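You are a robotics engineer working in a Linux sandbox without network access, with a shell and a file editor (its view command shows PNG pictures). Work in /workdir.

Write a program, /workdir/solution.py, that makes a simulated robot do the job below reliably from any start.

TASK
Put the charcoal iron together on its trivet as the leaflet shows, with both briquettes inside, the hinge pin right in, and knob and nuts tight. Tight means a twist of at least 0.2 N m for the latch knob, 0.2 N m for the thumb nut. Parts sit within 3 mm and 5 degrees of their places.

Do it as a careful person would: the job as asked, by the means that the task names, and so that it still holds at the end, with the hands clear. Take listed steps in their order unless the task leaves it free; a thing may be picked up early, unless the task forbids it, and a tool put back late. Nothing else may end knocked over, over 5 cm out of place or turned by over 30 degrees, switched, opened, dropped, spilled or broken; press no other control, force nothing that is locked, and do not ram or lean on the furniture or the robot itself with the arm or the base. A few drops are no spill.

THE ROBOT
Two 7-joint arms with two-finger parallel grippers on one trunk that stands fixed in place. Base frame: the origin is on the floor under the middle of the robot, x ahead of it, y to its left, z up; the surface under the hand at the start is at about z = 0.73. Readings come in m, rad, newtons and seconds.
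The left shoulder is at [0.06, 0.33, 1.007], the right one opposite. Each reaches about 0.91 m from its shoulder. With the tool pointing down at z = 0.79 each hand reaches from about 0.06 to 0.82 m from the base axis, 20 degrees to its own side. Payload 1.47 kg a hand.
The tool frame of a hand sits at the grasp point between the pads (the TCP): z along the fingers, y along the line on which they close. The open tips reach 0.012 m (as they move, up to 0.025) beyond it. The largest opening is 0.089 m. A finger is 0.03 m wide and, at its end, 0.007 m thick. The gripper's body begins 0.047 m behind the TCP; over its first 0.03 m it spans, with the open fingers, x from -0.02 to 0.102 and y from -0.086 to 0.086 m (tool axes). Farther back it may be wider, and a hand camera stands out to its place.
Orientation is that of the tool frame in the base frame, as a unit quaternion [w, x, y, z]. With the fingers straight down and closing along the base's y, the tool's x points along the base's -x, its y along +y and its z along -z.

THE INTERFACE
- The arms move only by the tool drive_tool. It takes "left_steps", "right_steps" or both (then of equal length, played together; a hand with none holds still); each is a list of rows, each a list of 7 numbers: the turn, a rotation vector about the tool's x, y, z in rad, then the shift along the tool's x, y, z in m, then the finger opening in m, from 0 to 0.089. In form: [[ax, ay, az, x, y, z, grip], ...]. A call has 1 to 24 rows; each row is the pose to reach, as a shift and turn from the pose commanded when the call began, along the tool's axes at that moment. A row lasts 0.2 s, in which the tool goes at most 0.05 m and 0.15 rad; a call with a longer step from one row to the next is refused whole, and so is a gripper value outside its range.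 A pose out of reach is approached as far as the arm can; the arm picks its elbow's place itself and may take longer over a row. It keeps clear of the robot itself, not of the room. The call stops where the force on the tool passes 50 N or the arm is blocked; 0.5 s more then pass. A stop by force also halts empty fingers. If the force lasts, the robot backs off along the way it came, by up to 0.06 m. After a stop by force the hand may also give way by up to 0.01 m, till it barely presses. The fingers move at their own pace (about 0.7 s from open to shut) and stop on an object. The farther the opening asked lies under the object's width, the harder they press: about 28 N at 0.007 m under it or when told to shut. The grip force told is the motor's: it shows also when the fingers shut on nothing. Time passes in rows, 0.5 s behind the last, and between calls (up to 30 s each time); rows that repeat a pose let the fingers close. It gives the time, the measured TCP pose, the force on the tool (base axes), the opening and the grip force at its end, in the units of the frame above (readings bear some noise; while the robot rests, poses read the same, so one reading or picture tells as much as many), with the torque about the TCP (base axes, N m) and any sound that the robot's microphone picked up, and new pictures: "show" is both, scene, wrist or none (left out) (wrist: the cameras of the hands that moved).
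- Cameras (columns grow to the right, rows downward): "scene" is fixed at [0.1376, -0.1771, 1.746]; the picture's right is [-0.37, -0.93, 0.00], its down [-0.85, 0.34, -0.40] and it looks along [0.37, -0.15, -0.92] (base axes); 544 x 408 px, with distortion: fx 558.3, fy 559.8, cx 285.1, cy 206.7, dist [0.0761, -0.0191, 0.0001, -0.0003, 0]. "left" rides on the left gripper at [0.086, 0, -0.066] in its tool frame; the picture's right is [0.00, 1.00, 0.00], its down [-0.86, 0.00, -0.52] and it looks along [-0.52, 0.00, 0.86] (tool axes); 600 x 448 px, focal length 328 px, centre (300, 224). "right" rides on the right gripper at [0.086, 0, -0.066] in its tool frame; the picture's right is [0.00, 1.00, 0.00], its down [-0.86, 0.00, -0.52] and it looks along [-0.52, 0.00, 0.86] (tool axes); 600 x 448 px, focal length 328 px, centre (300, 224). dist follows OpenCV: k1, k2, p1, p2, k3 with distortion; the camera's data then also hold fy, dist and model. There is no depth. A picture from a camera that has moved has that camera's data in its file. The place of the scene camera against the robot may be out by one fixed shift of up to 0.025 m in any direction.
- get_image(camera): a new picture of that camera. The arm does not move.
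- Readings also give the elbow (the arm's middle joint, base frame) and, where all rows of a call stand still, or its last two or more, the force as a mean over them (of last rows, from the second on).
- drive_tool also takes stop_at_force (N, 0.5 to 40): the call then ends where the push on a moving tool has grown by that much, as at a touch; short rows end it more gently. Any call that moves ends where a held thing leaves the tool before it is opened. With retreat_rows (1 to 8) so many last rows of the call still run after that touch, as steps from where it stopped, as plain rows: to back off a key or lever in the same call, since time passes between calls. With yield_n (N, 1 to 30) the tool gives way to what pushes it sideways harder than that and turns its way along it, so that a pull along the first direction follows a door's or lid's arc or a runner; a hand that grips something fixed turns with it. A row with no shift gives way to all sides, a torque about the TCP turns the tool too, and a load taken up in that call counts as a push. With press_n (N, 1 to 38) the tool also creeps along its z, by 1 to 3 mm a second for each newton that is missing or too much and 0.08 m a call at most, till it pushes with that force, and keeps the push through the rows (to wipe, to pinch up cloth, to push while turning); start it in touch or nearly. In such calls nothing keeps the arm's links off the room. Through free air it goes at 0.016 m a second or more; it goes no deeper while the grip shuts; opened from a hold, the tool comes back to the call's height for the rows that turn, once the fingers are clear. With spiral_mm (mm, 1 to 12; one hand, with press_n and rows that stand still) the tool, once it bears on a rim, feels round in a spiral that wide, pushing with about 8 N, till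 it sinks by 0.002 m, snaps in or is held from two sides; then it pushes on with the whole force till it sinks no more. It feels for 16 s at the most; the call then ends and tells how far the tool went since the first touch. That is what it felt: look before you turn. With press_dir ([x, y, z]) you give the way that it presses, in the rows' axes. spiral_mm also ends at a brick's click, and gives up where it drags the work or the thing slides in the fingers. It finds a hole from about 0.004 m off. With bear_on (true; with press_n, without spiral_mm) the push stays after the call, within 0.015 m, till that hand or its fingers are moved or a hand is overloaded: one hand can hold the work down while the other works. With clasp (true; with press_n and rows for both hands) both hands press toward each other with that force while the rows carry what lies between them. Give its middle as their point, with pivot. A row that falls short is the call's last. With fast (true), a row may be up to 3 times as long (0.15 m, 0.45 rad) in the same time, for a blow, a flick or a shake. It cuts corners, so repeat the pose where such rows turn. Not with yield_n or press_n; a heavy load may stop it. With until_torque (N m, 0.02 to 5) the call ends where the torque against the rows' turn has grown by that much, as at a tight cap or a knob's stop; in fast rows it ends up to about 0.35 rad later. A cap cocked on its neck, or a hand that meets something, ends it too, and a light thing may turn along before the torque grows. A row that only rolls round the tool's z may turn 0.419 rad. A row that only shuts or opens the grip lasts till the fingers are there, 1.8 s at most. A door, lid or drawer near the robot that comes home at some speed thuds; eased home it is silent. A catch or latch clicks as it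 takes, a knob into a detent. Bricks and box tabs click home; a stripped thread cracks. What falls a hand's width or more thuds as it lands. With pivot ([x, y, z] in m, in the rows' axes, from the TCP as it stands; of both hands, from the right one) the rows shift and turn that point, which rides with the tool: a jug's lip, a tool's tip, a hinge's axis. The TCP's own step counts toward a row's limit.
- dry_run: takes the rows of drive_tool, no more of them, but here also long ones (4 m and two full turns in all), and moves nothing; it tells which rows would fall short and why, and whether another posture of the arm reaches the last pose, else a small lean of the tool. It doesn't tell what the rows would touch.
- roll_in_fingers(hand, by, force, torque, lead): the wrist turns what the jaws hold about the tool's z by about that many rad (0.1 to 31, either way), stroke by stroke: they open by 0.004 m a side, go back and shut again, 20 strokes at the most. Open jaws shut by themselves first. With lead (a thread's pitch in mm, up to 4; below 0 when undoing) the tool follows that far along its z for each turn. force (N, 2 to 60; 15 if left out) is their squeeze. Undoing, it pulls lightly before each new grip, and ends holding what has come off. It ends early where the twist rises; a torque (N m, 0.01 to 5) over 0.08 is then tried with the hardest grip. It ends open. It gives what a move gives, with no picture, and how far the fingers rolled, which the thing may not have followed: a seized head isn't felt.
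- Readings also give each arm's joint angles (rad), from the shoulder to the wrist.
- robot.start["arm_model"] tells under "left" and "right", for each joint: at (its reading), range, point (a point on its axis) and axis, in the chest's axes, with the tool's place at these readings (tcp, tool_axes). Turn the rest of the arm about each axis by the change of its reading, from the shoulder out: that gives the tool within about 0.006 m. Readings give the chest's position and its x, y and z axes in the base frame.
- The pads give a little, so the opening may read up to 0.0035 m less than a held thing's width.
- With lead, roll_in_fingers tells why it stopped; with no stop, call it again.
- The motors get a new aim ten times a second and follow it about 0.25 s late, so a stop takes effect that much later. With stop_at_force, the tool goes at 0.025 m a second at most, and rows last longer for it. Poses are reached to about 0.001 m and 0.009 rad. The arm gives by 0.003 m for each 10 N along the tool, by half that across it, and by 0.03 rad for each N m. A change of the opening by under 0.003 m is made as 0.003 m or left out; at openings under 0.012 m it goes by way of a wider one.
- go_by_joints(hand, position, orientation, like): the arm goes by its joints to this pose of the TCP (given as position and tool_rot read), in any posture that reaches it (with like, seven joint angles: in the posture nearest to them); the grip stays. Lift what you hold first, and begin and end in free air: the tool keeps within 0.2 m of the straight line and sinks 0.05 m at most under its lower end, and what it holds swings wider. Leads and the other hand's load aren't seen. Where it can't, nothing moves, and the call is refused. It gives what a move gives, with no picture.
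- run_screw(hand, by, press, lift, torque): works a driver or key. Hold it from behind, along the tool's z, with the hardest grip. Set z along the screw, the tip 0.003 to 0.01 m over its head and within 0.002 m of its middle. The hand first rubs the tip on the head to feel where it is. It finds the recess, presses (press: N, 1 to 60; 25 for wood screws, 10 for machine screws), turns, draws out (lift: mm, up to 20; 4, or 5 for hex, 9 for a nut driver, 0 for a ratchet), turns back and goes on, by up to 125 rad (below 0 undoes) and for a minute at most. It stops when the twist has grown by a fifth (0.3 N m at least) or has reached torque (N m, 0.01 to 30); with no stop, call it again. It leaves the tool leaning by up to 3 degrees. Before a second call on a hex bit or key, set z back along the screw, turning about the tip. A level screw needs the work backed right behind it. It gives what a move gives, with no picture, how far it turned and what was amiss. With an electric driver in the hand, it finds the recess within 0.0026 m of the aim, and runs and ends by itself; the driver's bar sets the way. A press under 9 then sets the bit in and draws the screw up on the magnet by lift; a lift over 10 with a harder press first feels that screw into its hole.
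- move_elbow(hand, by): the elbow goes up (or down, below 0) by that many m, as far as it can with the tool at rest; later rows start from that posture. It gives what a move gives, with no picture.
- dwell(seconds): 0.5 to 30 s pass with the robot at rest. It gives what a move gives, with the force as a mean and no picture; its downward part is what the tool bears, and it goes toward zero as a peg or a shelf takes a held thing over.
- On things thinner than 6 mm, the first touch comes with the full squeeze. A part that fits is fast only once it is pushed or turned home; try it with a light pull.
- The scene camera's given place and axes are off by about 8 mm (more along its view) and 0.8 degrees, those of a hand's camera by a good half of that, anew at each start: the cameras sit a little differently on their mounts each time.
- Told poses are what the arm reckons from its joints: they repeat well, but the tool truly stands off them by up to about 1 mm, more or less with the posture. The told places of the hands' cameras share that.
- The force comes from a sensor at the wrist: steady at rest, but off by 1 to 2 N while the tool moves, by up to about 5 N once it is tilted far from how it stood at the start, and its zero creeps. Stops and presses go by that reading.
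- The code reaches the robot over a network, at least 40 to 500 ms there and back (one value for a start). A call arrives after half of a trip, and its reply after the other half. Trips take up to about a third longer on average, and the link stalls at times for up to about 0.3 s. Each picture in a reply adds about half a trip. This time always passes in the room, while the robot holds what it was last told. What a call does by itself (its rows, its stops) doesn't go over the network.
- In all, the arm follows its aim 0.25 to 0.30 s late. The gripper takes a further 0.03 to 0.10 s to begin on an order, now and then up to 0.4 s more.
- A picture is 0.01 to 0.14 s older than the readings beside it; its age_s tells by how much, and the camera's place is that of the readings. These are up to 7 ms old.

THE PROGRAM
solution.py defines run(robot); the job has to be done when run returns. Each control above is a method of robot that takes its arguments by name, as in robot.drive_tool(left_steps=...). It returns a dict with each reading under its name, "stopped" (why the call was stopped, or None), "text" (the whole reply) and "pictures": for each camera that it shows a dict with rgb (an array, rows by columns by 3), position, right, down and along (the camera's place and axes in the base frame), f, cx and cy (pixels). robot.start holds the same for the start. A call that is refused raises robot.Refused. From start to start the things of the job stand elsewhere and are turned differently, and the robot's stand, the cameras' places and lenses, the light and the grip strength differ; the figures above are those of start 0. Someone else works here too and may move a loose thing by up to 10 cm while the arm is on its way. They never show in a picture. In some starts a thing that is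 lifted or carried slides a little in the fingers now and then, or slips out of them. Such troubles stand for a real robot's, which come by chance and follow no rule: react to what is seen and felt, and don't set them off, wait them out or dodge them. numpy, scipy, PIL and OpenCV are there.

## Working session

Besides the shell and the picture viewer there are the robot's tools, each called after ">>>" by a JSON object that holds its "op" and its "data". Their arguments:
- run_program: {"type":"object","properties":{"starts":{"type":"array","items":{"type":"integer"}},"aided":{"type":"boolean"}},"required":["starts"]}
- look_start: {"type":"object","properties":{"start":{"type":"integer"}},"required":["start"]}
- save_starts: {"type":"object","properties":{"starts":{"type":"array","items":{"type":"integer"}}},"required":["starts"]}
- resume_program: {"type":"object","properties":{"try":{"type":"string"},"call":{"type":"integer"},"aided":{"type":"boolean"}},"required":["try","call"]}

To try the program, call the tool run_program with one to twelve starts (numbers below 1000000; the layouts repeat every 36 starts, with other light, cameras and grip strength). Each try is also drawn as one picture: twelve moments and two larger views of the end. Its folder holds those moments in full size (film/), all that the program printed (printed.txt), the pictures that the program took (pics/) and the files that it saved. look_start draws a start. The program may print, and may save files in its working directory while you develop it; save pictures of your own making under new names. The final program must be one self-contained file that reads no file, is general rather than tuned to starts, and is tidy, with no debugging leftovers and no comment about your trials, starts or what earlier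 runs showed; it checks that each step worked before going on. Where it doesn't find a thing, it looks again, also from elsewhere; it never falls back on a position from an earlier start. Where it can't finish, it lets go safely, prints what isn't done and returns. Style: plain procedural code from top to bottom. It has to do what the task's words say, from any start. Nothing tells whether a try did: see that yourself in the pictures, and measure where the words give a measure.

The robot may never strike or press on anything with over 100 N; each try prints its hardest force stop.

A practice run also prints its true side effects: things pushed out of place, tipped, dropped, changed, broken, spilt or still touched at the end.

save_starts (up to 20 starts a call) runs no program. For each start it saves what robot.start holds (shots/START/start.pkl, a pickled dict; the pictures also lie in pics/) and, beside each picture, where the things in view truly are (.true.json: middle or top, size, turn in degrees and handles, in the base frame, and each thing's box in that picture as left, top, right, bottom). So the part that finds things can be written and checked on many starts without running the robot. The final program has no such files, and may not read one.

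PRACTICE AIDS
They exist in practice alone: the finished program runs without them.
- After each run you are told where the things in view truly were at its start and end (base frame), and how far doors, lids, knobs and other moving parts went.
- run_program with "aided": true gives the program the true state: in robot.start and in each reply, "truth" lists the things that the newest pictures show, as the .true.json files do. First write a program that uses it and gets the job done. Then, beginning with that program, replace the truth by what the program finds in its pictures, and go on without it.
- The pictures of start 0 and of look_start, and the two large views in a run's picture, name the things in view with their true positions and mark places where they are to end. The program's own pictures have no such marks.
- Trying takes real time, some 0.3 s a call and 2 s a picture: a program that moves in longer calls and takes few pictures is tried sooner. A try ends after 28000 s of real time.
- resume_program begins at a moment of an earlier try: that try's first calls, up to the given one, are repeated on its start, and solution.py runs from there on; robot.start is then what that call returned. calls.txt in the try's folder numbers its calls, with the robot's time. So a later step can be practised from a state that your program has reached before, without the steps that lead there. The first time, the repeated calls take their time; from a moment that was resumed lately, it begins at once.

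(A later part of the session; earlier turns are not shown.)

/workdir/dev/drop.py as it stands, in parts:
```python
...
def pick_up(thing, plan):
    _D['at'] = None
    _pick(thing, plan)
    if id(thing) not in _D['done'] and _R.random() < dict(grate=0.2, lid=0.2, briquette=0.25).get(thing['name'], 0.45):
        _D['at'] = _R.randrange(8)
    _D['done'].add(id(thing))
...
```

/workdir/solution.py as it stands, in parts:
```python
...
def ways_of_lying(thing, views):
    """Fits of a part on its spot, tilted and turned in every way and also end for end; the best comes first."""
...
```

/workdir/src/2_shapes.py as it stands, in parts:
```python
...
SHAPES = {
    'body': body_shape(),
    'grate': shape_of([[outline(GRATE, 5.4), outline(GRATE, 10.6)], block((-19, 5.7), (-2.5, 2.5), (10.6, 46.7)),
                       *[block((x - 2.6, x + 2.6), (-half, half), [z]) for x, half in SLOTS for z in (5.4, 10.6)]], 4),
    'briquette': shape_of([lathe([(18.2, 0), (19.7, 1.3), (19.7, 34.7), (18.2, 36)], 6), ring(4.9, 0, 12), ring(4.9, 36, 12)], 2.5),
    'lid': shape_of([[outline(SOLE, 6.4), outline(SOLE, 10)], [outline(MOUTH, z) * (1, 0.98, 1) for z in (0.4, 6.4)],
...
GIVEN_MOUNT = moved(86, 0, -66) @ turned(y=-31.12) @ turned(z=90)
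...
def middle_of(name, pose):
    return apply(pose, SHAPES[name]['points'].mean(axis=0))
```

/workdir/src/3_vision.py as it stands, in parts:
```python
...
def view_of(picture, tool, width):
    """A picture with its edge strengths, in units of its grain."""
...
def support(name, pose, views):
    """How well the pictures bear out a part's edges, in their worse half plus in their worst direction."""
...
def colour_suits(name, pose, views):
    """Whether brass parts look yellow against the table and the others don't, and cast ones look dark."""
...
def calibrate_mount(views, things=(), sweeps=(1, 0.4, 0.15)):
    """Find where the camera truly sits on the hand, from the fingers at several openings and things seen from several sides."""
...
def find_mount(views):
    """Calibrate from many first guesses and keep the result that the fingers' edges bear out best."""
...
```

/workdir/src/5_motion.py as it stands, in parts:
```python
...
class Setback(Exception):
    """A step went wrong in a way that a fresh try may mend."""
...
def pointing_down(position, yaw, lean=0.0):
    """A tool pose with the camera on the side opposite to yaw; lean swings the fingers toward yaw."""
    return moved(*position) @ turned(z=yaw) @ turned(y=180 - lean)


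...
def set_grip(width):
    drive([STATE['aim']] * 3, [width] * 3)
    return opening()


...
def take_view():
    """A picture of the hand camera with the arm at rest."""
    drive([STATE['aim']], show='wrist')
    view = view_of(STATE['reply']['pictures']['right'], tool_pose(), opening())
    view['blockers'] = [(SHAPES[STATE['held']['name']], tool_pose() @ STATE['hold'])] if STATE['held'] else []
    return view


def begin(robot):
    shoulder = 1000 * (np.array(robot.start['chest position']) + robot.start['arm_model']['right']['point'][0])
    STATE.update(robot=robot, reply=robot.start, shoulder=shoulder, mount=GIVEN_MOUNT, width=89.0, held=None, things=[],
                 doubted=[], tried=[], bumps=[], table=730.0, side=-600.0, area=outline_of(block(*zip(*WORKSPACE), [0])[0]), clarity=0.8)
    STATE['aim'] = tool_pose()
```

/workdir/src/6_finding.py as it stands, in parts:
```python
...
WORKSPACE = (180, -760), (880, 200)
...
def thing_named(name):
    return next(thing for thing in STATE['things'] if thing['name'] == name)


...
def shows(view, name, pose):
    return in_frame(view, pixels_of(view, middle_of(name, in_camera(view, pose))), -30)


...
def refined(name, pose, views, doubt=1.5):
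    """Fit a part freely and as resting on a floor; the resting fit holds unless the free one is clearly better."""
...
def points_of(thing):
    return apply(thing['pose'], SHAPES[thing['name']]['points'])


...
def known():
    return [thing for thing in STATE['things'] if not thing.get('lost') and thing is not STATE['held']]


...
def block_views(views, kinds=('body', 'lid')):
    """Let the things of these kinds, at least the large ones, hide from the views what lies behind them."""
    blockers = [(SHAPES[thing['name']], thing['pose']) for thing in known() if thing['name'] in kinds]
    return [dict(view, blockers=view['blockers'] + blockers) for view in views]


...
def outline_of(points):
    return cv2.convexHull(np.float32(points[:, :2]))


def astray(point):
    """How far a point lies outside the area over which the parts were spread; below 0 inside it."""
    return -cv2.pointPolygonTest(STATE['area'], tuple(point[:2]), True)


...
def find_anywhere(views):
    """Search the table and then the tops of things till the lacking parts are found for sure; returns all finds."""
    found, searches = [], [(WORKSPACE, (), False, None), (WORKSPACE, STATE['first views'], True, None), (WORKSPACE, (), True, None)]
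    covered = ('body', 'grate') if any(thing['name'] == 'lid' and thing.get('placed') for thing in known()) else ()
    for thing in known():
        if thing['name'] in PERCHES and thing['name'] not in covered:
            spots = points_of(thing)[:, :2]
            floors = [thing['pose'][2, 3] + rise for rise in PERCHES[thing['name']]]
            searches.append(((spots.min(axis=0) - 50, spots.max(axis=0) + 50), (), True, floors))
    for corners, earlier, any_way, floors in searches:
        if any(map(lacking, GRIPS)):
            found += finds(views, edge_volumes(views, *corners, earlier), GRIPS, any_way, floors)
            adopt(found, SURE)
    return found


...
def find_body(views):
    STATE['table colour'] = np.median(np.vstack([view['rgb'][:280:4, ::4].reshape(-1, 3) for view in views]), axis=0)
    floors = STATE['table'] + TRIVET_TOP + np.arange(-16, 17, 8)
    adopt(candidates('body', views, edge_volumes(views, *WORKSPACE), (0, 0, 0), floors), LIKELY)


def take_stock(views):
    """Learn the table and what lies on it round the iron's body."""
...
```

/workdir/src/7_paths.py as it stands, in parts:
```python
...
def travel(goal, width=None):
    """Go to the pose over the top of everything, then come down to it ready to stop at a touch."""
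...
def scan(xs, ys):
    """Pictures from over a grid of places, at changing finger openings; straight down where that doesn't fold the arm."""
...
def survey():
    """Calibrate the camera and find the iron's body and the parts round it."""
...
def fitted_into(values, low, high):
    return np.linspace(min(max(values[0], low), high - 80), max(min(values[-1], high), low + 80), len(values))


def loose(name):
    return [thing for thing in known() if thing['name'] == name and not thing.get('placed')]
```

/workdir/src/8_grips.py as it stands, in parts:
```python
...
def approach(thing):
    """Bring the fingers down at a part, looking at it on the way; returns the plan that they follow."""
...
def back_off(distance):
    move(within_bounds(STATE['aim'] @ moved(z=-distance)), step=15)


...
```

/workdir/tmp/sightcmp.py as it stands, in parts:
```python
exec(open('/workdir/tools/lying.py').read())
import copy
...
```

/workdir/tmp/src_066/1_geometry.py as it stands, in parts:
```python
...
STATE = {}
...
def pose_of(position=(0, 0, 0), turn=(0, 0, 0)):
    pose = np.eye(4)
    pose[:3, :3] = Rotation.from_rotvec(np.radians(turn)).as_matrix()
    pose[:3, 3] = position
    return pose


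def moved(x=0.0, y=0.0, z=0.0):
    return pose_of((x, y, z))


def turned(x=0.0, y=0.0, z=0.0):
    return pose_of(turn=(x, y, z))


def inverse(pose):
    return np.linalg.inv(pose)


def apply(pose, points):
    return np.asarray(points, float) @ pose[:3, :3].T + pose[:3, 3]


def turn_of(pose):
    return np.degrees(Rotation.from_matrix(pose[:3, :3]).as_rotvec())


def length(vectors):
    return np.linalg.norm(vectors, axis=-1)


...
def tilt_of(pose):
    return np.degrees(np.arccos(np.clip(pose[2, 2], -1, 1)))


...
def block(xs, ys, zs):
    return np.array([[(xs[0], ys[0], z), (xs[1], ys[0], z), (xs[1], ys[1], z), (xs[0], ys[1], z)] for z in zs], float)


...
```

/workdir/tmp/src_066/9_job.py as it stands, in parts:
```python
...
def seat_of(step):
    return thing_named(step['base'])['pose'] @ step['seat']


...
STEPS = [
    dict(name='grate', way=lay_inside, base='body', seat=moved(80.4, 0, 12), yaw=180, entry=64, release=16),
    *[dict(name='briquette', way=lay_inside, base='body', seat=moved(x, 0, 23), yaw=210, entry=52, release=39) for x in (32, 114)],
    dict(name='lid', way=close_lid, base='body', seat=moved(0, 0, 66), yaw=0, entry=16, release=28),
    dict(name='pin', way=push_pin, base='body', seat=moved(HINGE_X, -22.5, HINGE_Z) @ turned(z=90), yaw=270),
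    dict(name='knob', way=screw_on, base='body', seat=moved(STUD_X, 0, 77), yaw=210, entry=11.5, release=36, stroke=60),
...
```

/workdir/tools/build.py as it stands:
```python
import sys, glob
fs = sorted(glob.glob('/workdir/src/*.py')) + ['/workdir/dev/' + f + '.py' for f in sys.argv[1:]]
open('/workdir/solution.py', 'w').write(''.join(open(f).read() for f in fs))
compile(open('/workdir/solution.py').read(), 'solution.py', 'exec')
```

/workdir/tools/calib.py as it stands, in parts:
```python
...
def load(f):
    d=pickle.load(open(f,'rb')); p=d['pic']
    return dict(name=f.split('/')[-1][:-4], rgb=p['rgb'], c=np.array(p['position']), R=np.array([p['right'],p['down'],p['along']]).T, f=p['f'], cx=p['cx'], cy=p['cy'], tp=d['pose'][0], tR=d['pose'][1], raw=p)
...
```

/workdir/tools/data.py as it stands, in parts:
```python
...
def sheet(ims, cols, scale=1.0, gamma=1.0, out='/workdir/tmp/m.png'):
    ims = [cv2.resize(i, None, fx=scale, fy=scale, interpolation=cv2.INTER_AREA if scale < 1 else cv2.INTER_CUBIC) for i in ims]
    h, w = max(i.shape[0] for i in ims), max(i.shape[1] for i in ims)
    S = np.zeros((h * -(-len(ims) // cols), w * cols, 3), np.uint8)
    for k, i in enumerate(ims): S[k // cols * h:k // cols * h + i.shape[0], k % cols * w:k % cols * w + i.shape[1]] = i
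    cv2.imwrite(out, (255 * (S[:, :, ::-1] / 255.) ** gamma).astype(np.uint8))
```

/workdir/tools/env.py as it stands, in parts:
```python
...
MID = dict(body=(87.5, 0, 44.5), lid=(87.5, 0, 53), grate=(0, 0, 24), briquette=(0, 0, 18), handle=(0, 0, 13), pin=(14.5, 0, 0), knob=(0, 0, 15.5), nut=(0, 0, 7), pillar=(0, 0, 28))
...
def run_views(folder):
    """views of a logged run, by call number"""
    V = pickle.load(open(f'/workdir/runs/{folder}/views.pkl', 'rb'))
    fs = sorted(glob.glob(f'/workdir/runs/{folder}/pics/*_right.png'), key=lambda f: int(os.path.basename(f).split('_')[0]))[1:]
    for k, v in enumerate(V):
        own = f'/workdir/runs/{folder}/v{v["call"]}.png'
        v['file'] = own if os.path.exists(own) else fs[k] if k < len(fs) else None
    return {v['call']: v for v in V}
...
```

```bash
cd /workdir && python3 - <<'E'
import json,glob,numpy as np,os
fs=sorted(glob.glob('/workdir/runs/070_start925/pics/*_right.json'),key=lambda f:int(os.path.basename(f).split('_')[0]))
for f in fs:
    n=int(os.path.basename(f).split('_')[0])
    if 245<n<350:
        d=json.load(open(f)); print(n,np.round(np.array(d['position'])*1000).astype(int),np.round(d['along'],2),end=' | ')
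E
echo; awk '$1>=187' runs/045_start25/trace.txt | cut -c1-160 | head -60
```

```text
247 [ 498 -137  947] [-0.51 -0.   -0.86] | 251 [ 499 -192  920] [-0.52 -0.   -0.86] | 268 [ 388 -550  969] [ 0.03 -0.23 -0.97] | 271 [ 405 -505  937] [ 0.03 -0.23 -0.97] | 274 [ 431 -519  897] [ 0.02 -0.22 -0.98] | 279 [ 452 -529  884] [ 0.02 -0.21 -0.98] | 293 [398 -53 959] [ 0.24 -0.   -0.97] | 296 [ 439 -183 1060] [-0.19 -0.   -0.98] | 299 [ 530 -184 1068] [ 0.  0. -1.] | 301 [ 529 -104 1069] [ 0.  0. -1.] | 303 [ 440 -103 1059] [-0.2   0.   -0.98] | 305 [ 439  -23 1059] [-0.19  0.   -0.98] | 308 [ 530  -24 1069] [-0. -0. -1.] | 314 [ 444 -496 1062] [-0.15  0.   -0.99] | 317 [ 545 -496 1069] [ 0. -0. -1.] | 319 [ 660 -496 1069] [ 0. -0. -1.] | 321 [ 660 -346 1068] [ 0. -0. -1.] | 323 [ 545 -346 1069] [-0. -0. -1.] | 325 [ 445 -348 1062] [-0.15  0.   -0.99] | 327 [ 444 -197 1062] [-0.15  0.   -0.99] | 329 [ 544 -196 1069] [-0.  0. -1.] | 331 [ 660 -196 1069] [-0.  0. -1.] | 334 [ 660  -47 1069] [-0.  0. -1.] | 336 [ 545  -46 1068] [-0.  0. -1.] | 338 [ 444  -47 1061] [-0.15 -0.   -0.99] | 343 [ 420 -427 1050] [-0.31  0.   -0.95] | 346 [ 502 -427 1069] [-0. -0. -1.] | 348 [ 615 -426 1068] [-0. -0. -1.] | 
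      body [ 509.9 -205.   745.3] y-90.0 t0.0 1.10
      trivet [ 509.9 -205.   745.3] y-90.0 t0.0 0.00
      handle [ 340.7 -483.   728.6] y79.4 t0.0 1.29
      grate [556.6 -91.2 728.2] y-3.4 t0.0 1.09
      board [ 515.1 -514.6  728.4] y0.1 t0.0 1.01
      lid [ 677.5 -461.7  728.4] y103.5 t0.0 0.59
      pin [ 523.1 -569.9  744. ] y-0.5 t0.0 0.63
      nut [ 408.6 -412.7  728.5] y-1.0 t0.0 1.24
      nut [ 413.5 -467.8  728.3] y0.5 t0.0 1.22
      pillar [ 375.  -312.8  728.5] y-3.6 t0.0 1.04
      briquette [ 389.  -170.3  728.6] y12.7 t0.0 0.90
      briquette [417.5 -41.4 728.4] y33.4 t0.0 0.86
      pillar [ 487.  -619.3  728.4] y3.4 t0.0 0.80
      knob [ 424.1 -552.3  747.7] y-21.6 t121.7 0.70
 187   397 carry_out ==== 5 knob
 187   397 plan_grip -> knob tool [ 414.4 -548.   764.5] y177.6 t34.8 w40 hold [-1.   0.  19.9] lean 90.0 side 0.0
 190   406 sight -> [ 424.  -552.7  748.6] y-21.3 t124.0 s0.77 err [ 0.2  0.2 -1.1] dy-23.3 truetilt 121
 193   410 sight -> [ 424.2 -552.8  748.5] y-20.9 t123.9 s0.76 err [ 0.4  0.1 -1.1] dy-22.9 truetilt 121
 195   418 sight -> [ 424.3 -552.9  748.1] y-21.8 t122.8 s0.87 err [ 0.3  0.  -1.3] dy-23.8 truetilt 121
 199   427 pick_up -> w26.5 hold [-0.8  0.  20. ] lean 90.0 side 0.0
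 200   428 measure_hold -> [-0.2 -0.1 19.5] lean 89.9 side -0.1 s0.72 err [ 0.4  0.2 -0.9] dy-23.4 truetilt 121
 200   428 set_down start
 201   431 ELBOW now 61
 208   449 feel -> 8.4 F [ 0.4 -0.6  0.6]
 209   450 let_go F [ 0.1 -0.2 -0.1] T 0.0
 211   453 plan_grip -> knob tool [ 465.  -103.7  760.3] y179.9 t45.0 w40 hold [-3.9  0.  25. ] lean 45.0 side 0.0
 213   459 sight -> [ 480.1 -103.   740.6] y-7.8 t92.5 s0.71 err [ 1.7 -0.3 -3.1] dy-7.8 truetilt 90
 216   464 sight -> [ 480.3 -102.8  740.7] y-4.9 t92.8 s0.48 err [ 1.8 -0.1 -3.1] dy-4.9 truetilt 90
 216   464 reconsider -> [ 480.3 -102.8  740.7] y-4.9 t92.8 s0.60 err [ 1.8 -0.1 -3.1] dy-4.9 truetilt 90
 218   473 sight -> [ 480.2 -102.8  741.1] y-5.1 t94.3 s0.37 err [ 1.7 -0.  -3.1] dy-5.1 truetilt 90
 222   481 pick_up -> w26.5 hold [-4.   0.  24.7] lean 45.0 side 0.0
 223   482 measure_hold -> [-4.2  0.1 24.3] lean 44.4 side -0.0 s0.50 err [ 0.5 -0.1 -2.7] dy-3.8 truetilt 90
 223   482 set_down start
 227   494 feel -> 7.2 F [ 0.6 -0.3  1. ]
 228   495 let_go F [ 1.1 -0.7 -0.1] T 0.08
 230   499 plan_grip -> knob tool [ 465.  -103.7  760.3] y180.0 t45.0 w40 hold [-3.9  0.  25. ] lean 45.0 side 0.0
 233   505 sight -> [ 479.8 -108.2  741.3] y89.9 t90.2 s0.58 err [ 1.3 -0.3 -1.8] dy28.9 truetilt 90
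 236   510 sight -> [ 479.4 -107.3  741.3] y94.3 t89.1 s0.57 err [ 0.9  0.4 -1.4] dy-26.7 truetilt 90
 236   510 reconsider -> [ 479.4 -107.3  741.3] y94.3 t89.1 s0.57 err [ 0.9  0.4 -1.4] dy-26.7 truetilt 90
 236   510 plan_grip -> knob tool [ 458.  -102.9  762.7] y181.5 t55.1 w40 hold [-5.3  0.  30.1] lean 35.0 side 0.0
 239   519 sight -> [ 479.6 -107.7  741.4] y90.9 t89.8 s0.48 err [ 1.1  0.2 -1.5] dy29.9 truetilt 90
 242   525 sight -> [ 479.6 -108.2  741.2] y94.5 t88.7 s0.41 err [ 1.1 -0.2 -1.4] dy-26.5 truetilt 90
 242   525 reconsider -> [ 479.6 -108.2  741.2] y94.5 t88.7 s0.52 err [ 1.1 -0.2 -1.4] dy-26.5 truetilt 90
 244   534 sight -> [ 479.8 -108.3  741.3] y93.1 t89.0 s0.58 err [ 1.3 -0.3 -1.5] dy-27.9 truetilt 90
 248   543 pick_up -> w26.5 hold [-5.5  0.  30. ] lean 35.0 side 0.0
 249   544 measure_hold -> [-5.9 -0.1 30. ] lean 34.9 side 0.0 s0.46 err [ 1.3 -0.5 -2.5] dy-26.2 truetilt 90
 249   544 set_down start
 255   559 feel -> 5.4 F [0.1 0.1 0.8]
 256   561 let_go F [ 0.  -0.5 -0.1] T -0.03
 258   564 plan_grip -> knob tool [ 469.1 -103.7  756.2] y180.0 t0.0 w40 hold [ 0.   0.  27.9] lean 0.0 side 0.0
 260   568 sight -> [ 474.9 -103.1  728.3] y147.0 t0.0 s0.89 err [-1.1 -0.1 -1.2] dy-1.0 truetilt 0
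 263   572 sight -> [ 475.  -103.   728.4] y147.7 t0.0 s1.01 err [-1.  -0.  -1.1] dy-0.3 truetilt 0
 263   572 reconsider -> [ 475.  -103.   728.4] y147.7 t0.0 s0.96 err [-1.  -0.  -1.1] dy-0.3 truetilt 0
 263   572 plan_grip -> knob tool [ 475.  -103.   756.4] y177.7 t0.0 w40 hold [ 0.   0.  27.9] lean 0.0 side 0.0
 265   579 sight -> [ 475.  -103.   728.5] y147.8 t0.0 s0.90 err [-1. -0. -1.] dy-0.2 truetilt 0
 268   583 sight -> [ 475.  -103.   728.5] y147.9 t0.0 s1.02 err [-1. -0. -1.] dy-0.1 truetilt 0
 268   583 reconsider -> [ 475.  -103.   728.5] y147.9 t0.0 s0.98 err [-1. -0. -1.] dy-0.1 truetilt 0
 270   592 sight -> [ 475.1 -103.   728.4] y148.0 t0.0 s0.97 err [-0.9 -0.  -1.1] dy0.0 truetilt 0
 274   600 pick_up -> w26.5 hold [-0.4  0.  27.7] lean 0.0 side 0.0
 275   601 measure_hold -> [ 0.   0.  27.7] lean -0.4 side 0.0 s0.66 err [-0.7 -0.3 -1.9] dy0.1 truetilt 0
```

```bash
cd /workdir && python3 - <<'E'
from PIL import Image, ImageDraw
ns=[279,293,296,299,301,303]
im=Image.new('RGB',(1800,896))
for k,n in enumerate(ns):
    p=Image.open(f'runs/070_start925/pics/{n:03d}_right.png').convert('RGB'); ImageDraw.Draw(p).text((4,4),str(n),fill=(255,255,0)); im.paste(p,(k%3*600,k//3*448))
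im.save('tmp/sheet.png')
E
```

```text
(no output)
```

View /workdir/tmp/sheet.png

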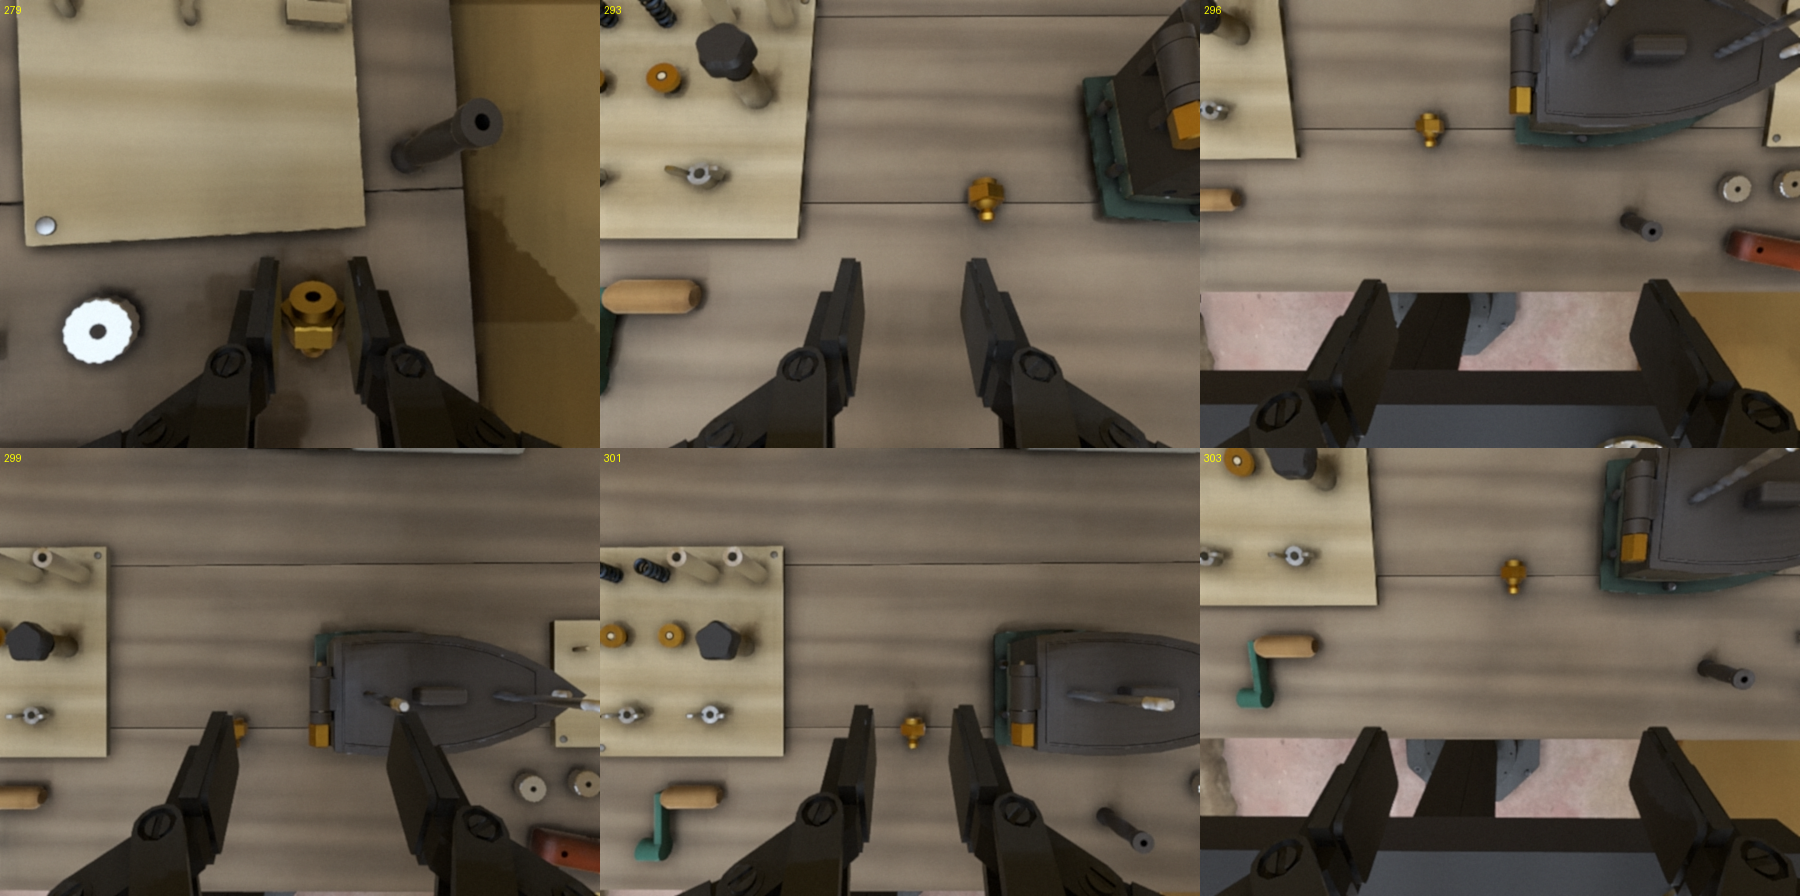

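```bash
cd /workdir && cat > tools/replay.py <<'E'
exec(open('/workdir/tools/lying.py').read())
import copy
def pic_numbers(folder):
    return sorted(int(os.path.basename(f).split('_')[0]) for f in glob.glob(f'/workdir/runs/{folder}/pics/*_right.json'))[1:]
def pic_view(folder, n, width):
    d = json.load(open(f'/workdir/runs/{folder}/pics/{n:03d}_right.json'))
    C = np.eye(4); C[:3, :3] = np.array([d['right'], d['down'], d['along']]).T; C[:3, 3] = 1000 * np.array(d['position'])
    C = pose_of(C[:3, 3], turn_of(C))
    v = view_of(dict(d, rgb=cv2.imread(f'/workdir/runs/{folder}/pics/{n:03d}_right.png')[:, :, ::-1].copy()), C @ inverse(GIVEN_MOUNT), width)
    v['blockers'] = []; v['n'] = n
    return v
def replay_survey(folder):
    ns = pic_numbers(folder); V = [pic_view(folder, n, (89, 60, 30)[k % 3]) for k, n in enumerate(ns[:12])]
    cache = f'/workdir/tmp/survey_{folder}.pkl'
    if os.path.exists(cache): STATE.update(pickle.load(open(cache, 'rb')))
    else:
        STATE.update(mount=GIVEN_MOUNT, things=[], doubted=[], tried=[], held=None, table=730.0, clarity=0.8, area=outline_of(block(*zip(*WORKSPACE), [0])[0]), shoulder=np.array([60., -330, 1007]))
        find_mount(V); find_body(V); calibrate_mount(V + [pic_view(folder, n, 40) for n in ns[12:15]], known(), ()); take_stock(V)
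        pickle.dump({k: v for k, v in STATE.items() if k != 'first views'}, open(cache, 'wb'))
    STATE['first views'] = V
def place_up_to(k):
    for step in STEPS[:k]:
        t = loose(step['name'])[0]; t.update(placed=True, pose=seat_of(step))
E
cat > tmp/r925.py <<'E'
exec(open('/workdir/tools/replay.py').read())
F='070_start925'; replay_survey(F); place_up_to(5)
print('clarity',STATE['clarity'],STATE['table'],[(t['name'],round(t.get('score',0),2)) for t in STATE['things']])
k=thing_named('knob'); k['lost']=True
ns=[n for n in pic_numbers(F) if n>=296]
W=[pic_view(F,n,(89,60,30)[i%3]) for i,n in enumerate(ns[:6])]
W2=W+[pic_view(F,n,(89,60,30)[i%3]) for i,n in enumerate(ns[6:18])]
true=moved(465,-111,743)@turned(z=180)@turned(y=90)@moved(z=-15.5)
for spin in (0,15,30,45):
  for views in (W,W2):
    p,s=refined('knob',true@turned(z=spin),block_views(views)); vs=[v for v in block_views(views) if shows(v,'knob',p)]
    print(spin,len(views),'score %.2f support %.2f'%(s,support('knob',p,vs)),apply(p,MID['knob']),'tilt %.0f'%tilt_of(p),colour_suits('knob',p,vs),'low %.1f'%(apply(p,SHAPES['knob']['points'])[:,2].min()-STATE['table']))
for views in (W,W2):
    found=find_anywhere(views)
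    for t in sorted(found,key=lambda t:-t['score'])[:6]: print('  %.2f'%t['score'],apply(t['pose'],MID['knob']),'t%.0f'%tilt_of(t['pose']))
    print('  near:',[(round(t['score'],2),round(tilt_of(t['pose']))) for t in found if length(apply(t['pose'],MID['knob'])-(465,-111,743))<15], k['lost']); k['lost']=True
E
export OMP_NUM_THREADS=1 OPENBLAS_NUM_THREADS=1; time python3 tmp/r925.py
```

```text
clarity 0.994863050940952 728.0929519893954 [('body', np.float64(0.99)), ('trivet', 0), ('handle', np.float64(1.04)), ('grate', np.float64(0.98)), ('board', np.float64(0.94)), ('pin', np.float64(0.69)), ('lid', np.float64(0.49)), ('nut', np.float64(1.09)), ('nut', np.float64(1.06)), ('pillar', np.float64(0.86)), ('briquette', np.float64(0.83)), ('briquette', np.float64(0.81)), ('pillar', np.float64(0.67))]Traceback (most recent call last):
  File "/workdir/tmp/r925.py", line 4, in <module>
    k=thing_named('knob'); k['lost']=True
  File "/workdir/src/6_finding.py", line 27, in thing_named
    return next(thing for thing in STATE['things'] if thing['name'] == name)
StopIteration

real	0m39.817s
user	0m39.148s
sys	0m0.565s
```

```bash
cd /workdir && sed -i "s/^k=thing_named('knob'); k\['lost'\]=True/k=dict(name='knob',lost=True,pose=moved(465,-104,740)); STATE['things'].append(k)/" tmp/r925.py; export OMP_NUM_THREADS=1 OPENBLAS_NUM_THREADS=1; time python3 tmp/r925.py | tail -n +2
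```

```text
0 6 score 0.41 support 0.41 [ 464.87 -109.63  741.68] tilt 88 True low -0.0
0 18 score 0.43 support 0.43 [ 464.82 -109.53  741.67] tilt 88 True low -0.0
15 6 score 0.41 support 0.41 [ 464.86 -109.48  741.79] tilt 88 True low 0.0
15 18 score 0.43 support 0.43 [ 464.81 -109.47  741.76] tilt 88 True low 0.0
30 6 score 0.41 support 0.41 [ 464.85 -109.61  741.74] tilt 87 True low -0.0
30 18 score 0.43 support 0.42 [ 464.81 -109.52  741.75] tilt 88 True low 0.0
45 6 score 0.41 support 0.41 [ 464.85 -109.65  741.72] tilt 88 True low -0.0
45 18 score 0.43 support 0.42 [ 464.81 -109.55  741.72] tilt 88 True low 0.0
  0.25 [ 470.44 -106.78  745.65] t20
  0.25 [565.31 131.45 744.36] t7
  0.25 [565.31 131.45 744.36] t7
  0.24 [ 470.44 -106.77  745.66] t20
  0.24 [ 466.47 -106.02  743.95] t57
  0.24 [565.33 191.65 745.6 ] t19
  near: [(np.float64(0.12), 14), (np.float64(0.12), 14), (np.float64(0.12), 14), (np.float64(0.18), 0), (np.float64(0.19), 4), (np.float64(0.24), 20), (np.float64(0.25), 20), (np.float64(0.07), 30), (np.float64(0.07), 27), (np.float64(0.23), 54), (np.float64(0.24), 57), (np.float64(0.05), 42), (np.float64(0.04), 59), (np.float64(0.13), 76), (np.float64(0.11), 83), (np.float64(0.06), 84), (np.float64(0.05), 96), (np.float64(0.16), 106), (np.float64(0.2), 121), (np.float64(0.12), 14), (np.float64(0.21), 54), (np.float64(0.16), 106)] True
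  0.29 [565.68 187.39 753.27] t23
  0.27 [564.92 187.51 753.01] t25
  0.24 [ 470.03 -107.08  745.77] t22
  0.23 [567.04 193.02 755.14] t27
  0.23 [566.66 137.38 743.72] t0
  0.22 [ 470.09 -106.71  745.82] t23
  near: [(np.float64(0.2), 0), (np.float64(0.13), 10), (np.float64(0.12), 19), (np.float64(0.12), 11), (np.float64(0.11), 17), (np.float64(0.24), 22), (np.float64(0.22), 23), (np.float64(0.12), 25), (np.float64(0.12), 34), (np.float64(0.2), 58), (np.float64(0.2), 59), (np.float64(0.16), 79), (np.float64(0.14), 92), (np.float64(0.15), 110), (np.float64(0.18), 115), (np.float64(0.2), 0), (np.float64(0.2), 58)] True
real	1m8.369s
user	1m7.766s
sys	0m1.871s
```

```bash
cd /workdir && cat dev/drop.py | head -40; cat > dev/scatter.py <<'E'


# ---- dev hook: scatter the small parts, then scan
def scatter_run(robot):
    begin(robot)
    survey()
    pickle.dump({a: b for a, b in STATE.items() if a not in ('robot', 'reply', 'first views')}, open('survey.pkl', 'wb'))
    rng = np.random.default_rng(int(abs(STATE['mount'][2, 3]) * 1e5) % 100000)
    area, spots = STATE['area'][:, 0], []
    for name in ('knob', 'nut', 'pillar', 'pin', 'nut', 'pillar', 'briquette'):
        try:
            thing = loose(name)[0]
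            plan = approach(thing)
            if 'shove' in plan: raise Setback('shove')
            pick_up(thing, plan)
            others = np.vstack([points_of(t)[:, :2] for t in known()] + spots)
            for _ in range(2000):
                p = rng.uniform(area.min(axis=0), area.max(axis=0))
                if length(others - p).min() > 32 and astray(p) < -30 and 330 < p[0] < 700 and p[1] > STATE['side'] + 130: break
            spots.append(p[None])
            travel(pointing_down((*p, STATE['table'] + 135), 180 + rng.uniform(-50, 50), rng.uniform(-45, -15)))
            STATE['held'] = None
            set_grip(60)
        except (Setback, IndexError) as e:
            log('scatter', name, e)
            STATE['held'] = None
            try: set_grip(50); back_off(60)
            except Setback: pass
        STATE['things'] = [t for t in STATE['things'] if t is not thing]
    x, y, _ = middle_of('body', thing_named('body')['pose'])
    _T['n0'] = len(_V)
    for dx, dy in ((0, 0), (-45, 70)):
        scan(fitted_into(x + np.array([-120, -10, 110]) + dx, 350, x + 130), fitted_into(y + np.array([-220, -70, 80, 230]) + dy, STATE['side'] + 110, y + 300))
    pickle.dump(dict(n0=_T['n0'], things=STATE['things']), open('scatter.pkl', 'wb'))
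_run = scatter_run
E
python3 tools/build.py log scatter; mkdir -p tmp/keep; cp -r runs/070_start925 tmp/keep/; cp -r runs/068_start740 tmp/keep/
```

```text
import random
_R = random.Random(os.getpid() + int(time.time()))
_drive, _pick = drive, pick_up
_D = dict(at=None, done=set())
def pick_up(thing, plan):
    _D['at'] = None
    _pick(thing, plan)
    if id(thing) not in _D['done'] and _R.random() < dict(grate=0.2, lid=0.2, briquette=0.25).get(thing['name'], 0.45):
        _D['at'] = _R.randrange(8)
    _D['done'].add(id(thing))
def drive(poses, widths=None, anchored=False, **options):
    if STATE['held'] and _D['at'] is not None and not options:
        k = _D['at']; _D['at'] -= len(poses)
        if k < len(poses):
            _D['at'] = None
            w = opening() + 5
            poses = (list(poses) + [poses[-1]] * 3)[:k + 3]
            log('DROP', STATE['held']['name'], _ps(poses[k] @ STATE['hold']))
            _drive(poses, [0] * k + [w] * 3)
            _drive([STATE['aim']] * 3, [0] * 3)
            log('DROP FAILED'); raise Setback('drop failed')
    return _drive(poses, widths, anchored, **options)
```

>>> {"op": "run_program", "data": {"starts": [1009,1013,1019,1026,1033,1040], "aided": true}}

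```text
start 1009: the program ran to its end; ended at 494 s after 246 calls; force stops 0; side effects: none; picture: runs/071_start1009/film.png
truly, at the start (base frame, m): fire grate middle [0.632, -0.019, 0.754], turned -88.0 degrees; charcoal briquette middle [0.366, 0.024, 0.748], turned -61.0 degrees; charcoal briquette middle [0.377, -0.105, 0.748], turned -122.0 degrees; iron lid middle [0.665, -0.227, 0.783], turned -95.0 degrees; hinge pin middle [0.537, -0.52, 0.746], turned -90.0 degrees; handle pillar middle [0.361, -0.348, 0.758], turned 164.0 degrees; handle pillar middle [0.362, -0.204, 0.758], turned -101.0 degrees; wooden handle middle [0.545, -0.583, 0.743], turned -2.0 degrees; latch knob middle [0.504, -0.434, 0.753], turned -62.0 degrees; thumb nut middle [0.63, -0.399, 0.737], turned 112.0 degrees; thumb nut middle [0.726, -0.409, 0.737], turned 62.0 degrees; pressure screw middle [0.555, 0.115, 0.767], turned -90.0 degrees; wing nut middle [0.485, 0.145, 0.749], turned -90.0 degrees; spacer tube middle [0.63, 0.1, 0.764], turned -90.0 degrees; spacer tube middle [0.63, 0.15, 0.764], turned -90.0 degrees; crank middle [0.372, 0.18, 0.741], turned 0.0 degrees
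truly, at the end (base frame, m):

start 1013: the program ran to its end; ended at 466 s after 232 calls; force stops 0; side effects: none; picture: runs/071_start1013/film.png
truly, at the start (base frame, m): fire grate middle [0.711, -0.027, 0.754], turned 169.0 degrees; charcoal briquette middle [0.51, 0.053, 0.748], turned 177.0 degrees; charcoal briquette middle [0.472, -0.049, 0.748], turned 45.0 degrees; iron lid middle [0.751, -0.29, 0.783], turned -85.0 degrees; hinge pin middle [0.637, -0.52, 0.746], turned -90.0 degrees; handle pillar middle [0.499, -0.178, 0.758], turned -119.0 degrees; handle pillar middle [0.481, -0.374, 0.758], turned 163.0 degrees; wooden handle middle [0.481, -0.487, 0.743], turned -99.0 degrees; latch knob middle [0.557, -0.453, 0.753], turned 39.0 degrees; thumb nut middle [0.634, -0.422, 0.745], turned -78.0 degrees; thumb nut middle [0.67, -0.472, 0.745], turned 45.0 degrees; pressure screw middle [0.655, 0.115, 0.767], turned -90.0 degrees; wing nut middle [0.585, 0.145, 0.749], turned -90.0 degrees; crank middle [0.472, 0.18, 0.741], turned 0.0 degrees; charcoal iron body middle [0.61, -0.243, 0.791], turned -90.0 degrees; spacer tube middle [0.73, 0.1, 0.764], turned -90.0 degrees
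truly, at the end (base frame, m):

start 1019: the program ran to its end; ended at 443 s after 247 calls; force stops 0; side effects: none; picture: runs/071_start1019/film.png
truly, at the start (base frame, m): fire grate middle [0.636, -0.044, 0.754], turned 83.0 degrees; charcoal briquette middle [0.443, -0.02, 0.748], turned 74.0 degrees; charcoal briquette middle [0.492, -0.126, 0.748], turned 112.0 degrees; iron lid middle [0.75, -0.267, 0.783], turned -106.0 degrees; hinge pin middle [0.638, -0.52, 0.746], turned -90.0 degrees; handle pillar middle [0.591, -0.436, 0.766], turned -87.0 degrees; handle pillar middle [0.427, -0.558, 0.758], turned -37.0 degrees; wooden handle middle [0.513, -0.376, 0.743], turned -95.0 degrees; latch knob middle [0.475, -0.52, 0.745], turned -29.0 degrees; thumb nut middle [0.646, -0.477, 0.745], turned -137.0 degrees; thumb nut middle [0.721, -0.533, 0.737], turned 42.0 degrees; pressure screw middle [0.655, 0.115, 0.767], turned -90.0 degrees; charcoal iron body middle [0.61, -0.243, 0.791], turned -90.0 degrees; wing nut middle [0.585, 0.145, 0.749], turned -90.0 degrees; crank middle [0.472, 0.18, 0.741], turned 0.0 degrees; spacer tube middle [0.73, 0.1, 0.764], turned -90.0 degrees
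truly, at the end (base frame, m):

start 1026: the program ran to its end; ended at 472 s after 234 calls; force stops 0; side effects: none; picture: runs/071_start1026/film.png
truly, at the start (base frame, m): fire grate middle [0.287, -0.346, 0.754], turned 84.0 degrees; charcoal briquette middle [0.333, -0.126, 0.748], turned -154.0 degrees; charcoal briquette middle [0.266, -0.188, 0.748], turned 113.0 degrees; iron lid middle [0.543, -0.384, 0.783], turned 96.0 degrees; hinge pin middle [0.437, -0.67, 0.746], turned -90.0 degrees; handle pillar middle [0.259, -0.628, 0.758], turned 0.0 degrees; handle pillar middle [0.532, -0.598, 0.758], turned 67.0 degrees; wooden handle middle [0.275, -0.498, 0.743], turned 152.0 degrees; latch knob middle [0.353, -0.666, 0.753], turned -127.0 degrees; thumb nut middle [0.385, -0.56, 0.745], turned -90.0 degrees; thumb nut middle [0.434, -0.608, 0.745], turned 114.0 degrees; pressure screw middle [0.455, -0.035, 0.767], turned -90.0 degrees; spacer tube middle [0.53, -0.05, 0.764], turned -90.0 degrees; spacer tube middle [0.53, 0.0, 0.764], turned -90.0 degrees; wing nut middle [0.385, -0.005, 0.749], turned -90.0 degrees; thick washer middle [0.465, 0.035, 0.749], turned -90.0 degrees
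truly, at the end (base frame, m):

start 1033: the program ran to its end; ended at 556 s after 245 calls; force stops 0; side effects: none; picture: runs/071_start1033/film.png
truly, at the start (base frame, m): fire grate middle [0.557, -0.091, 0.754], turned -3.0 degrees; charcoal briquette middle [0.418, -0.041, 0.748], turned 34.0 degrees; charcoal briquette middle [0.389, -0.17, 0.748], turned 133.0 degrees; iron lid middle [0.657, -0.377, 0.783], turned 104.0 degrees; hinge pin middle [0.537, -0.57, 0.746], turned -90.0 degrees; handle pillar middle [0.375, -0.313, 0.758], turned 139.0 degrees; handle pillar middle [0.487, -0.62, 0.758], turned -74.0 degrees; wooden handle middle [0.341, -0.483, 0.743], turned -101.0 degrees; latch knob middle [0.411, -0.554, 0.741], turned 32.0 degrees; thumb nut middle [0.409, -0.413, 0.737], turned -36.0 degrees; thumb nut middle [0.413, -0.468, 0.737], turned 101.0 degrees; pressure screw middle [0.555, 0.065, 0.767], turned -90.0 degrees; wing nut middle [0.485, 0.095, 0.749], turned -90.0 degrees; crank middle [0.372, 0.13, 0.741], turned 0.0 degrees; charcoal iron body middle [0.51, -0.293, 0.791], turned -90.0 degrees; spacer tube middle [0.63, 0.05, 0.764], turned -90.0 degrees
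truly, at the end (base frame, m): fire grate middle [0.557, -0.091, 0.754], turned -3.0 degrees; charcoal briquette middle [0.418, -0.041, 0.748], turned 34.0 degrees; charcoal briquette middle [0.412, -0.279, 0.754], turned 93.0 degrees; iron lid middle [0.657, -0.377, 0.783], turned 104.0 degrees; hinge pin middle [0.462, -0.444, 0.742], turned -114.0 degrees; handle pillar middle [0.422, -0.384, 0.738], turned 54.0 degrees; handle pillar middle [0.376, -0.383, 0.738], turned 5.0 degrees; wooden handle middle [0.341, -0.483, 0.743], turned -101.0 degrees; latch knob middle [0.586, -0.387, 0.745], turned -179.0 degrees; thumb nut middle [0.409, -0.413, 0.737], turned -36.0 degrees; thumb nut middle [0.44, -0.269, 0.737], turned 7.0 degrees; crank middle [0.372, 0.13, 0.741], turned 0.0 degrees; wing nut middle [0.485, 0.095, 0.749], turned -90.0 degrees; pressure screw middle [0.555, 0.065, 0.767], turned -90.0 degrees; wing nut middle [0.485, 0.18, 0.749], turned -90.0 degrees; thick washer middle [0.565, 0.135, 0.749], turned -90.0 degrees

start 1040: the program ran to its end; ended at 406 s after 212 calls; force stops 0; side effects: none; picture: runs/071_start1040/film.png
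truly, at the start (base frame, m): fire grate middle [0.282, -0.265, 0.754], turned -70.0 degrees; charcoal briquette middle [0.344, 0.001, 0.748], turned -48.0 degrees; charcoal briquette middle [0.309, -0.09, 0.748], turned 123.0 degrees; iron lid middle [0.553, -0.23, 0.783], turned -78.0 degrees; hinge pin middle [0.437, -0.52, 0.746], turned -90.0 degrees; handle pillar middle [0.277, -0.41, 0.758], turned -143.0 degrees; handle pillar middle [0.557, -0.435, 0.758], turned -85.0 degrees; wooden handle middle [0.297, -0.507, 0.743], turned -96.0 degrees; latch knob middle [0.37, -0.512, 0.753], turned 170.0 degrees; thumb nut middle [0.332, -0.39, 0.737], turned -101.0 degrees; thumb nut middle [0.395, -0.437, 0.745], turned -121.0 degrees; pressure screw middle [0.455, 0.115, 0.767], turned -90.0 degrees; charcoal iron body middle [0.41, -0.243, 0.791], turned -90.0 degrees; spacer tube middle [0.53, 0.1, 0.764], turned -90.0 degrees; wing nut middle [0.385, 0.145, 0.749], turned -90.0 degrees; spacer tube middle [0.53, 0.15, 0.764], turned -90.0 degrees
truly, at the end (base frame, m): fire grate middle [0.282, -0.265, 0.754], turned -70.0 degrees; charcoal briquette middle [0.482, -0.107, 0.748], turned -173.0 degrees; charcoal briquette middle [0.309, -0.09, 0.748], turned 123.0 degrees; iron lid middle [0.553, -0.23, 0.783], turned -78.0 degrees; hinge pin middle [0.391, -0.19, 0.768], turned -33.0 degrees; handle pillar middle [0.362, -0.034, 0.738], turned -92.0 degrees; handle pillar middle [0.519, -0.431, 0.738], turned -36.0 degrees; wooden handle middle [0.297, -0.507, 0.743], turned -96.0 degrees; latch knob middle [0.459, -0.05, 0.743], turned 142.0 degrees; thumb nut middle [0.465, -0.072, 0.737], turned 91.0 degrees; thumb nut middle [0.426, -0.453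, 0.745], turned -94.0 degrees; pressure screw middle [0.455, 0.115, 0.767], turned -90.0 degrees; wing nut middle [0.385, 0.145, 0.749], turned -90.0 degrees; crank middle [0.272, 0.18, 0.741], turned 0.0 degrees; thick washer middle [0.465, 0.185, 0.749], turned -90.0 degrees; spacer tube middle [0.53, 0.1, 0.764], turned -90.0 degrees
```

```bash
cd /workdir && cp tmp/final_070.py solution.py && cat > tools/mkbench.py <<'E'
exec(open('/workdir/tools/replay.py').read())
os.makedirs('/workdir/tmp/bench',exist_ok=True)
def pack(v): return dict(png=open(v['file'],'rb').read(),pic=v['pic'],tool=v['tool'],width=v['width'])
def unpack(e):
    w=view_of(dict(e['pic'],rgb=cv2.imdecode(np.frombuffer(e['png'],np.uint8),1)[:,:,::-1].copy()),e['tool'],e['width']); w['blockers']=[]; return w
if __name__=='__main__':
  for folder in sys.argv[1:]:
    V=list(run_views(folder).values()); S=pickle.load(open(f'/workdir/runs/{folder}/scatter.pkl','rb')); state=pickle.load(open(f'/workdir/runs/{folder}/survey.pkl','rb'))
    STATE.update(state,things=[t for t in S['things'] if not t.get('lost')],held=None,doubted=[],tried=[])
    scans=V[S['n0']:]; W=[unpack(pack(v)) for v in scans]; T=[]
    for v in scans:
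        for u in v['truth'] or []:
            if u['name'] in NAMES and u['centre'][2]>0.7 and all(length(np.array(u['centre'])-o['centre'])>0.004 for o in T): T.append(u)
    base=[t for t in STATE['things'] if t['name'] in('body','trivet','board') or any(NAMES[u['name']]==t['name'] and length(apply(t['pose'],MID[t['name']])-1000*np.array(u['centre']))<5 for u in T)]
    STATE['things']=list(base); parts=[]
    for u in T:
        n,c=NAMES[u['name']],1000*np.array(u['centre'])
        if any(t['name']==n and length(apply(t['pose'],MID[n])-c)<5 for t in base) or n=='body': continue
        pose=turned(y=u['tilt']-90*(n=='pin')); pose=moved(*c-apply(pose,MID[n])-(0,0,1))@pose
        t=dict(name=n,pose=pose); vs=block_views([w for w in W if shows(w,n,pose)])
        best=(ways_of_lying(t,vs) or [dict(t,score=0)])[0]; d=length(apply(best['pose'],MID[n])-c)
        print(folder[9:],n,'tilt',u['tilt'],'z%.0f'%c[2],'fit t%.0f d%.0f s%.2f'%(tilt_of(best['pose']),d,best['score']/STATE['clarity']),flush=True)
        parts.append(dict(best if d<8 else dict(t,score=0),centre=c,tilt=u['tilt']))
    pickle.dump(dict(state=dict(STATE,things=base),parts=parts,first=[pack(v) for v in V[:12]],scans=[pack(v) for v in scans]),open(f'/workdir/tmp/bench/{folder[9:]}.pkl','wb'))
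E
export OMP_NUM_THREADS=1 OPENBLAS_NUM_THREADS=1; grep -h scatter runs/071*/trace.txt | cut -c1-100; (python3 tools/mkbench.py 071_start1009 071_start1013 071_start1019 > tmp/o1 2>&1 & python3 tools/mkbench.py 071_start1026 071_start1033 071_start1040 > tmp/o2 2>&1; wait); cat tmp/o1 tmp/o2 | tr '\n' ';'
```

```text
  51   122 scatter knob it isn't where it was
  50   111 scatter knob it isn't where it was
 158   390 scatter nut the hand met something
1033 briquette tilt 25 z754 fit t24 d2 s0.86;1033 pin tilt 97 z742 fit t13 d0 s0.82;1033 pillar tilt 90 z738 fit t90 d1 s0.49;1033 pillar tilt 90 z738 fit t89 d1 s0.55;1033 knob tilt 0 z745 fit t0 d1 s0.91;1033 nut tilt 0 z737 fit t0 d1 s1.26;1033 nut tilt 180 z737 fit t175 d0 s0.61;1040 briquette tilt 180 z748 fit t0 d1 s0.53;1040 pin tilt 89 z768 fit t20 d2 s0.86;1040 pillar tilt 90 z738 fit t91 d1 s0.69;1040 pillar tilt 90 z738 fit t92 d1 s0.59;1040 knob tilt 90 z743 fit t90 d2 s0.62;1040 nut tilt 180 z737 fit t179 d1 s0.84;1040 nut tilt 0 z745 fit t0 d2 s1.07;
```

```bash
cd /workdir && for s in 1009 1013 1019 1026; do echo $s $(ls runs/071_start$s | tr '\n' ' '); tail -n 2 runs/071_start$s/trace.txt | cut -c1-160; done; python3 - <<'E'
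import pickle
V=pickle.load(open('/workdir/runs/071_start1009/views.pkl','rb'))
print([len(v['truth'] or []) for v in V])
E
grep -n "truth" runs/071_start1009/moves.txt | head -2 | cut -c1-200; tail -n 30 runs/071_start1009/moves.txt | grep -v "^[0-9]* [0-9.]* scan/look_from/t" | cut -c1-250 | head -5
```

```text
1009 calls.txt film film.png moves.txt pics printed.txt scatter.pkl solution.py survey.pkl trace.txt views.pkl
 230   467 ELBOW now 41
 246   493 END cpu 49
1013 calls.txt film film.png moves.txt pics printed.txt scatter.pkl solution.py survey.pkl trace.txt views.pkl
 216   440 ELBOW now 48
 232   466 END cpu 42
1019 calls.txt film film.png moves.txt pics printed.txt scatter.pkl solution.py survey.pkl trace.txt views.pkl
 222   407 ELBOW now 28
 247   443 END cpu 53
1026 calls.txt film film.png moves.txt pics printed.txt scatter.pkl solution.py survey.pkl trace.txt views.pkl
 183   385 pick_up -> w34.8 hold [-0.5 -0.  45.7] lean 0.0 side 0.0
 234   472 END cpu 56
[16, 16, 16, 16, 16, 16, 16, 16, 16, 16, 16, 16, 16, 16, 16, 16, 16, 16, 16, 16, 16, 0, 0, 0, 0, 0, 0, 0, 0, 0, 0, 0, 0, 0, 0, 0, 0, 0, 0, 0, 0, 0, 0, 0, 0, 0, 0, 0, 0, 0, 0, 0, 0, 0, 0, 0, 0, 0, 0, 0, 0, 0]
217 447.6 scatter_run/scan/look_from/take_view 1 [ 461.9 -377.4  967.8] y179.8 t31.0 F [-0.4 -0.2  0.2] T [0.02, -0.03, 0.03] w60.0 0.0 el63/227 j12,-33,-22,158,-18,23,5 
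218 449.4 scatter_run/scan/look_from/travel 4 [ 518.4 -377.8  968.4] y179.8 t30.9 F [-0.3 -0.2  0.2] T [0.02, -0.02, 0.02] w30.0 0.0 el46/232 j18,-20,-26,148,-13,20,3 
219 451.1 scatter_run/scan/look_from/travel 3 [ 573.6 -377.7  968.2] y179.9 t31.3 F [-0.4 -0.3  0. ] T [0.02, -0.04, 0.02] w30.0 0.1 el24/247 j25,-9,-31,138,-3,18,-4 
220 452.2 scatter_run/scan/look_from/take_view 1 [ 573.5 -377.6  968.3] y180.0 t31.3 F [-0.6  0.   0. ] T [0.0, -0.08, 0.01] w30.0 0.0 el24/248 j25,-9,-31,138,-3,18,-4 
221 454.3 scatter_run/scan/look_from/travel 5 [ 573.9 -292.3  968.7] y179.8 t31.0 F [-0.1  0.2  0.6] T [-0.01, 0.01, 0.0] w88.8 0.2 el14/259 j23,-8,-19,138,-14,19,15 
```

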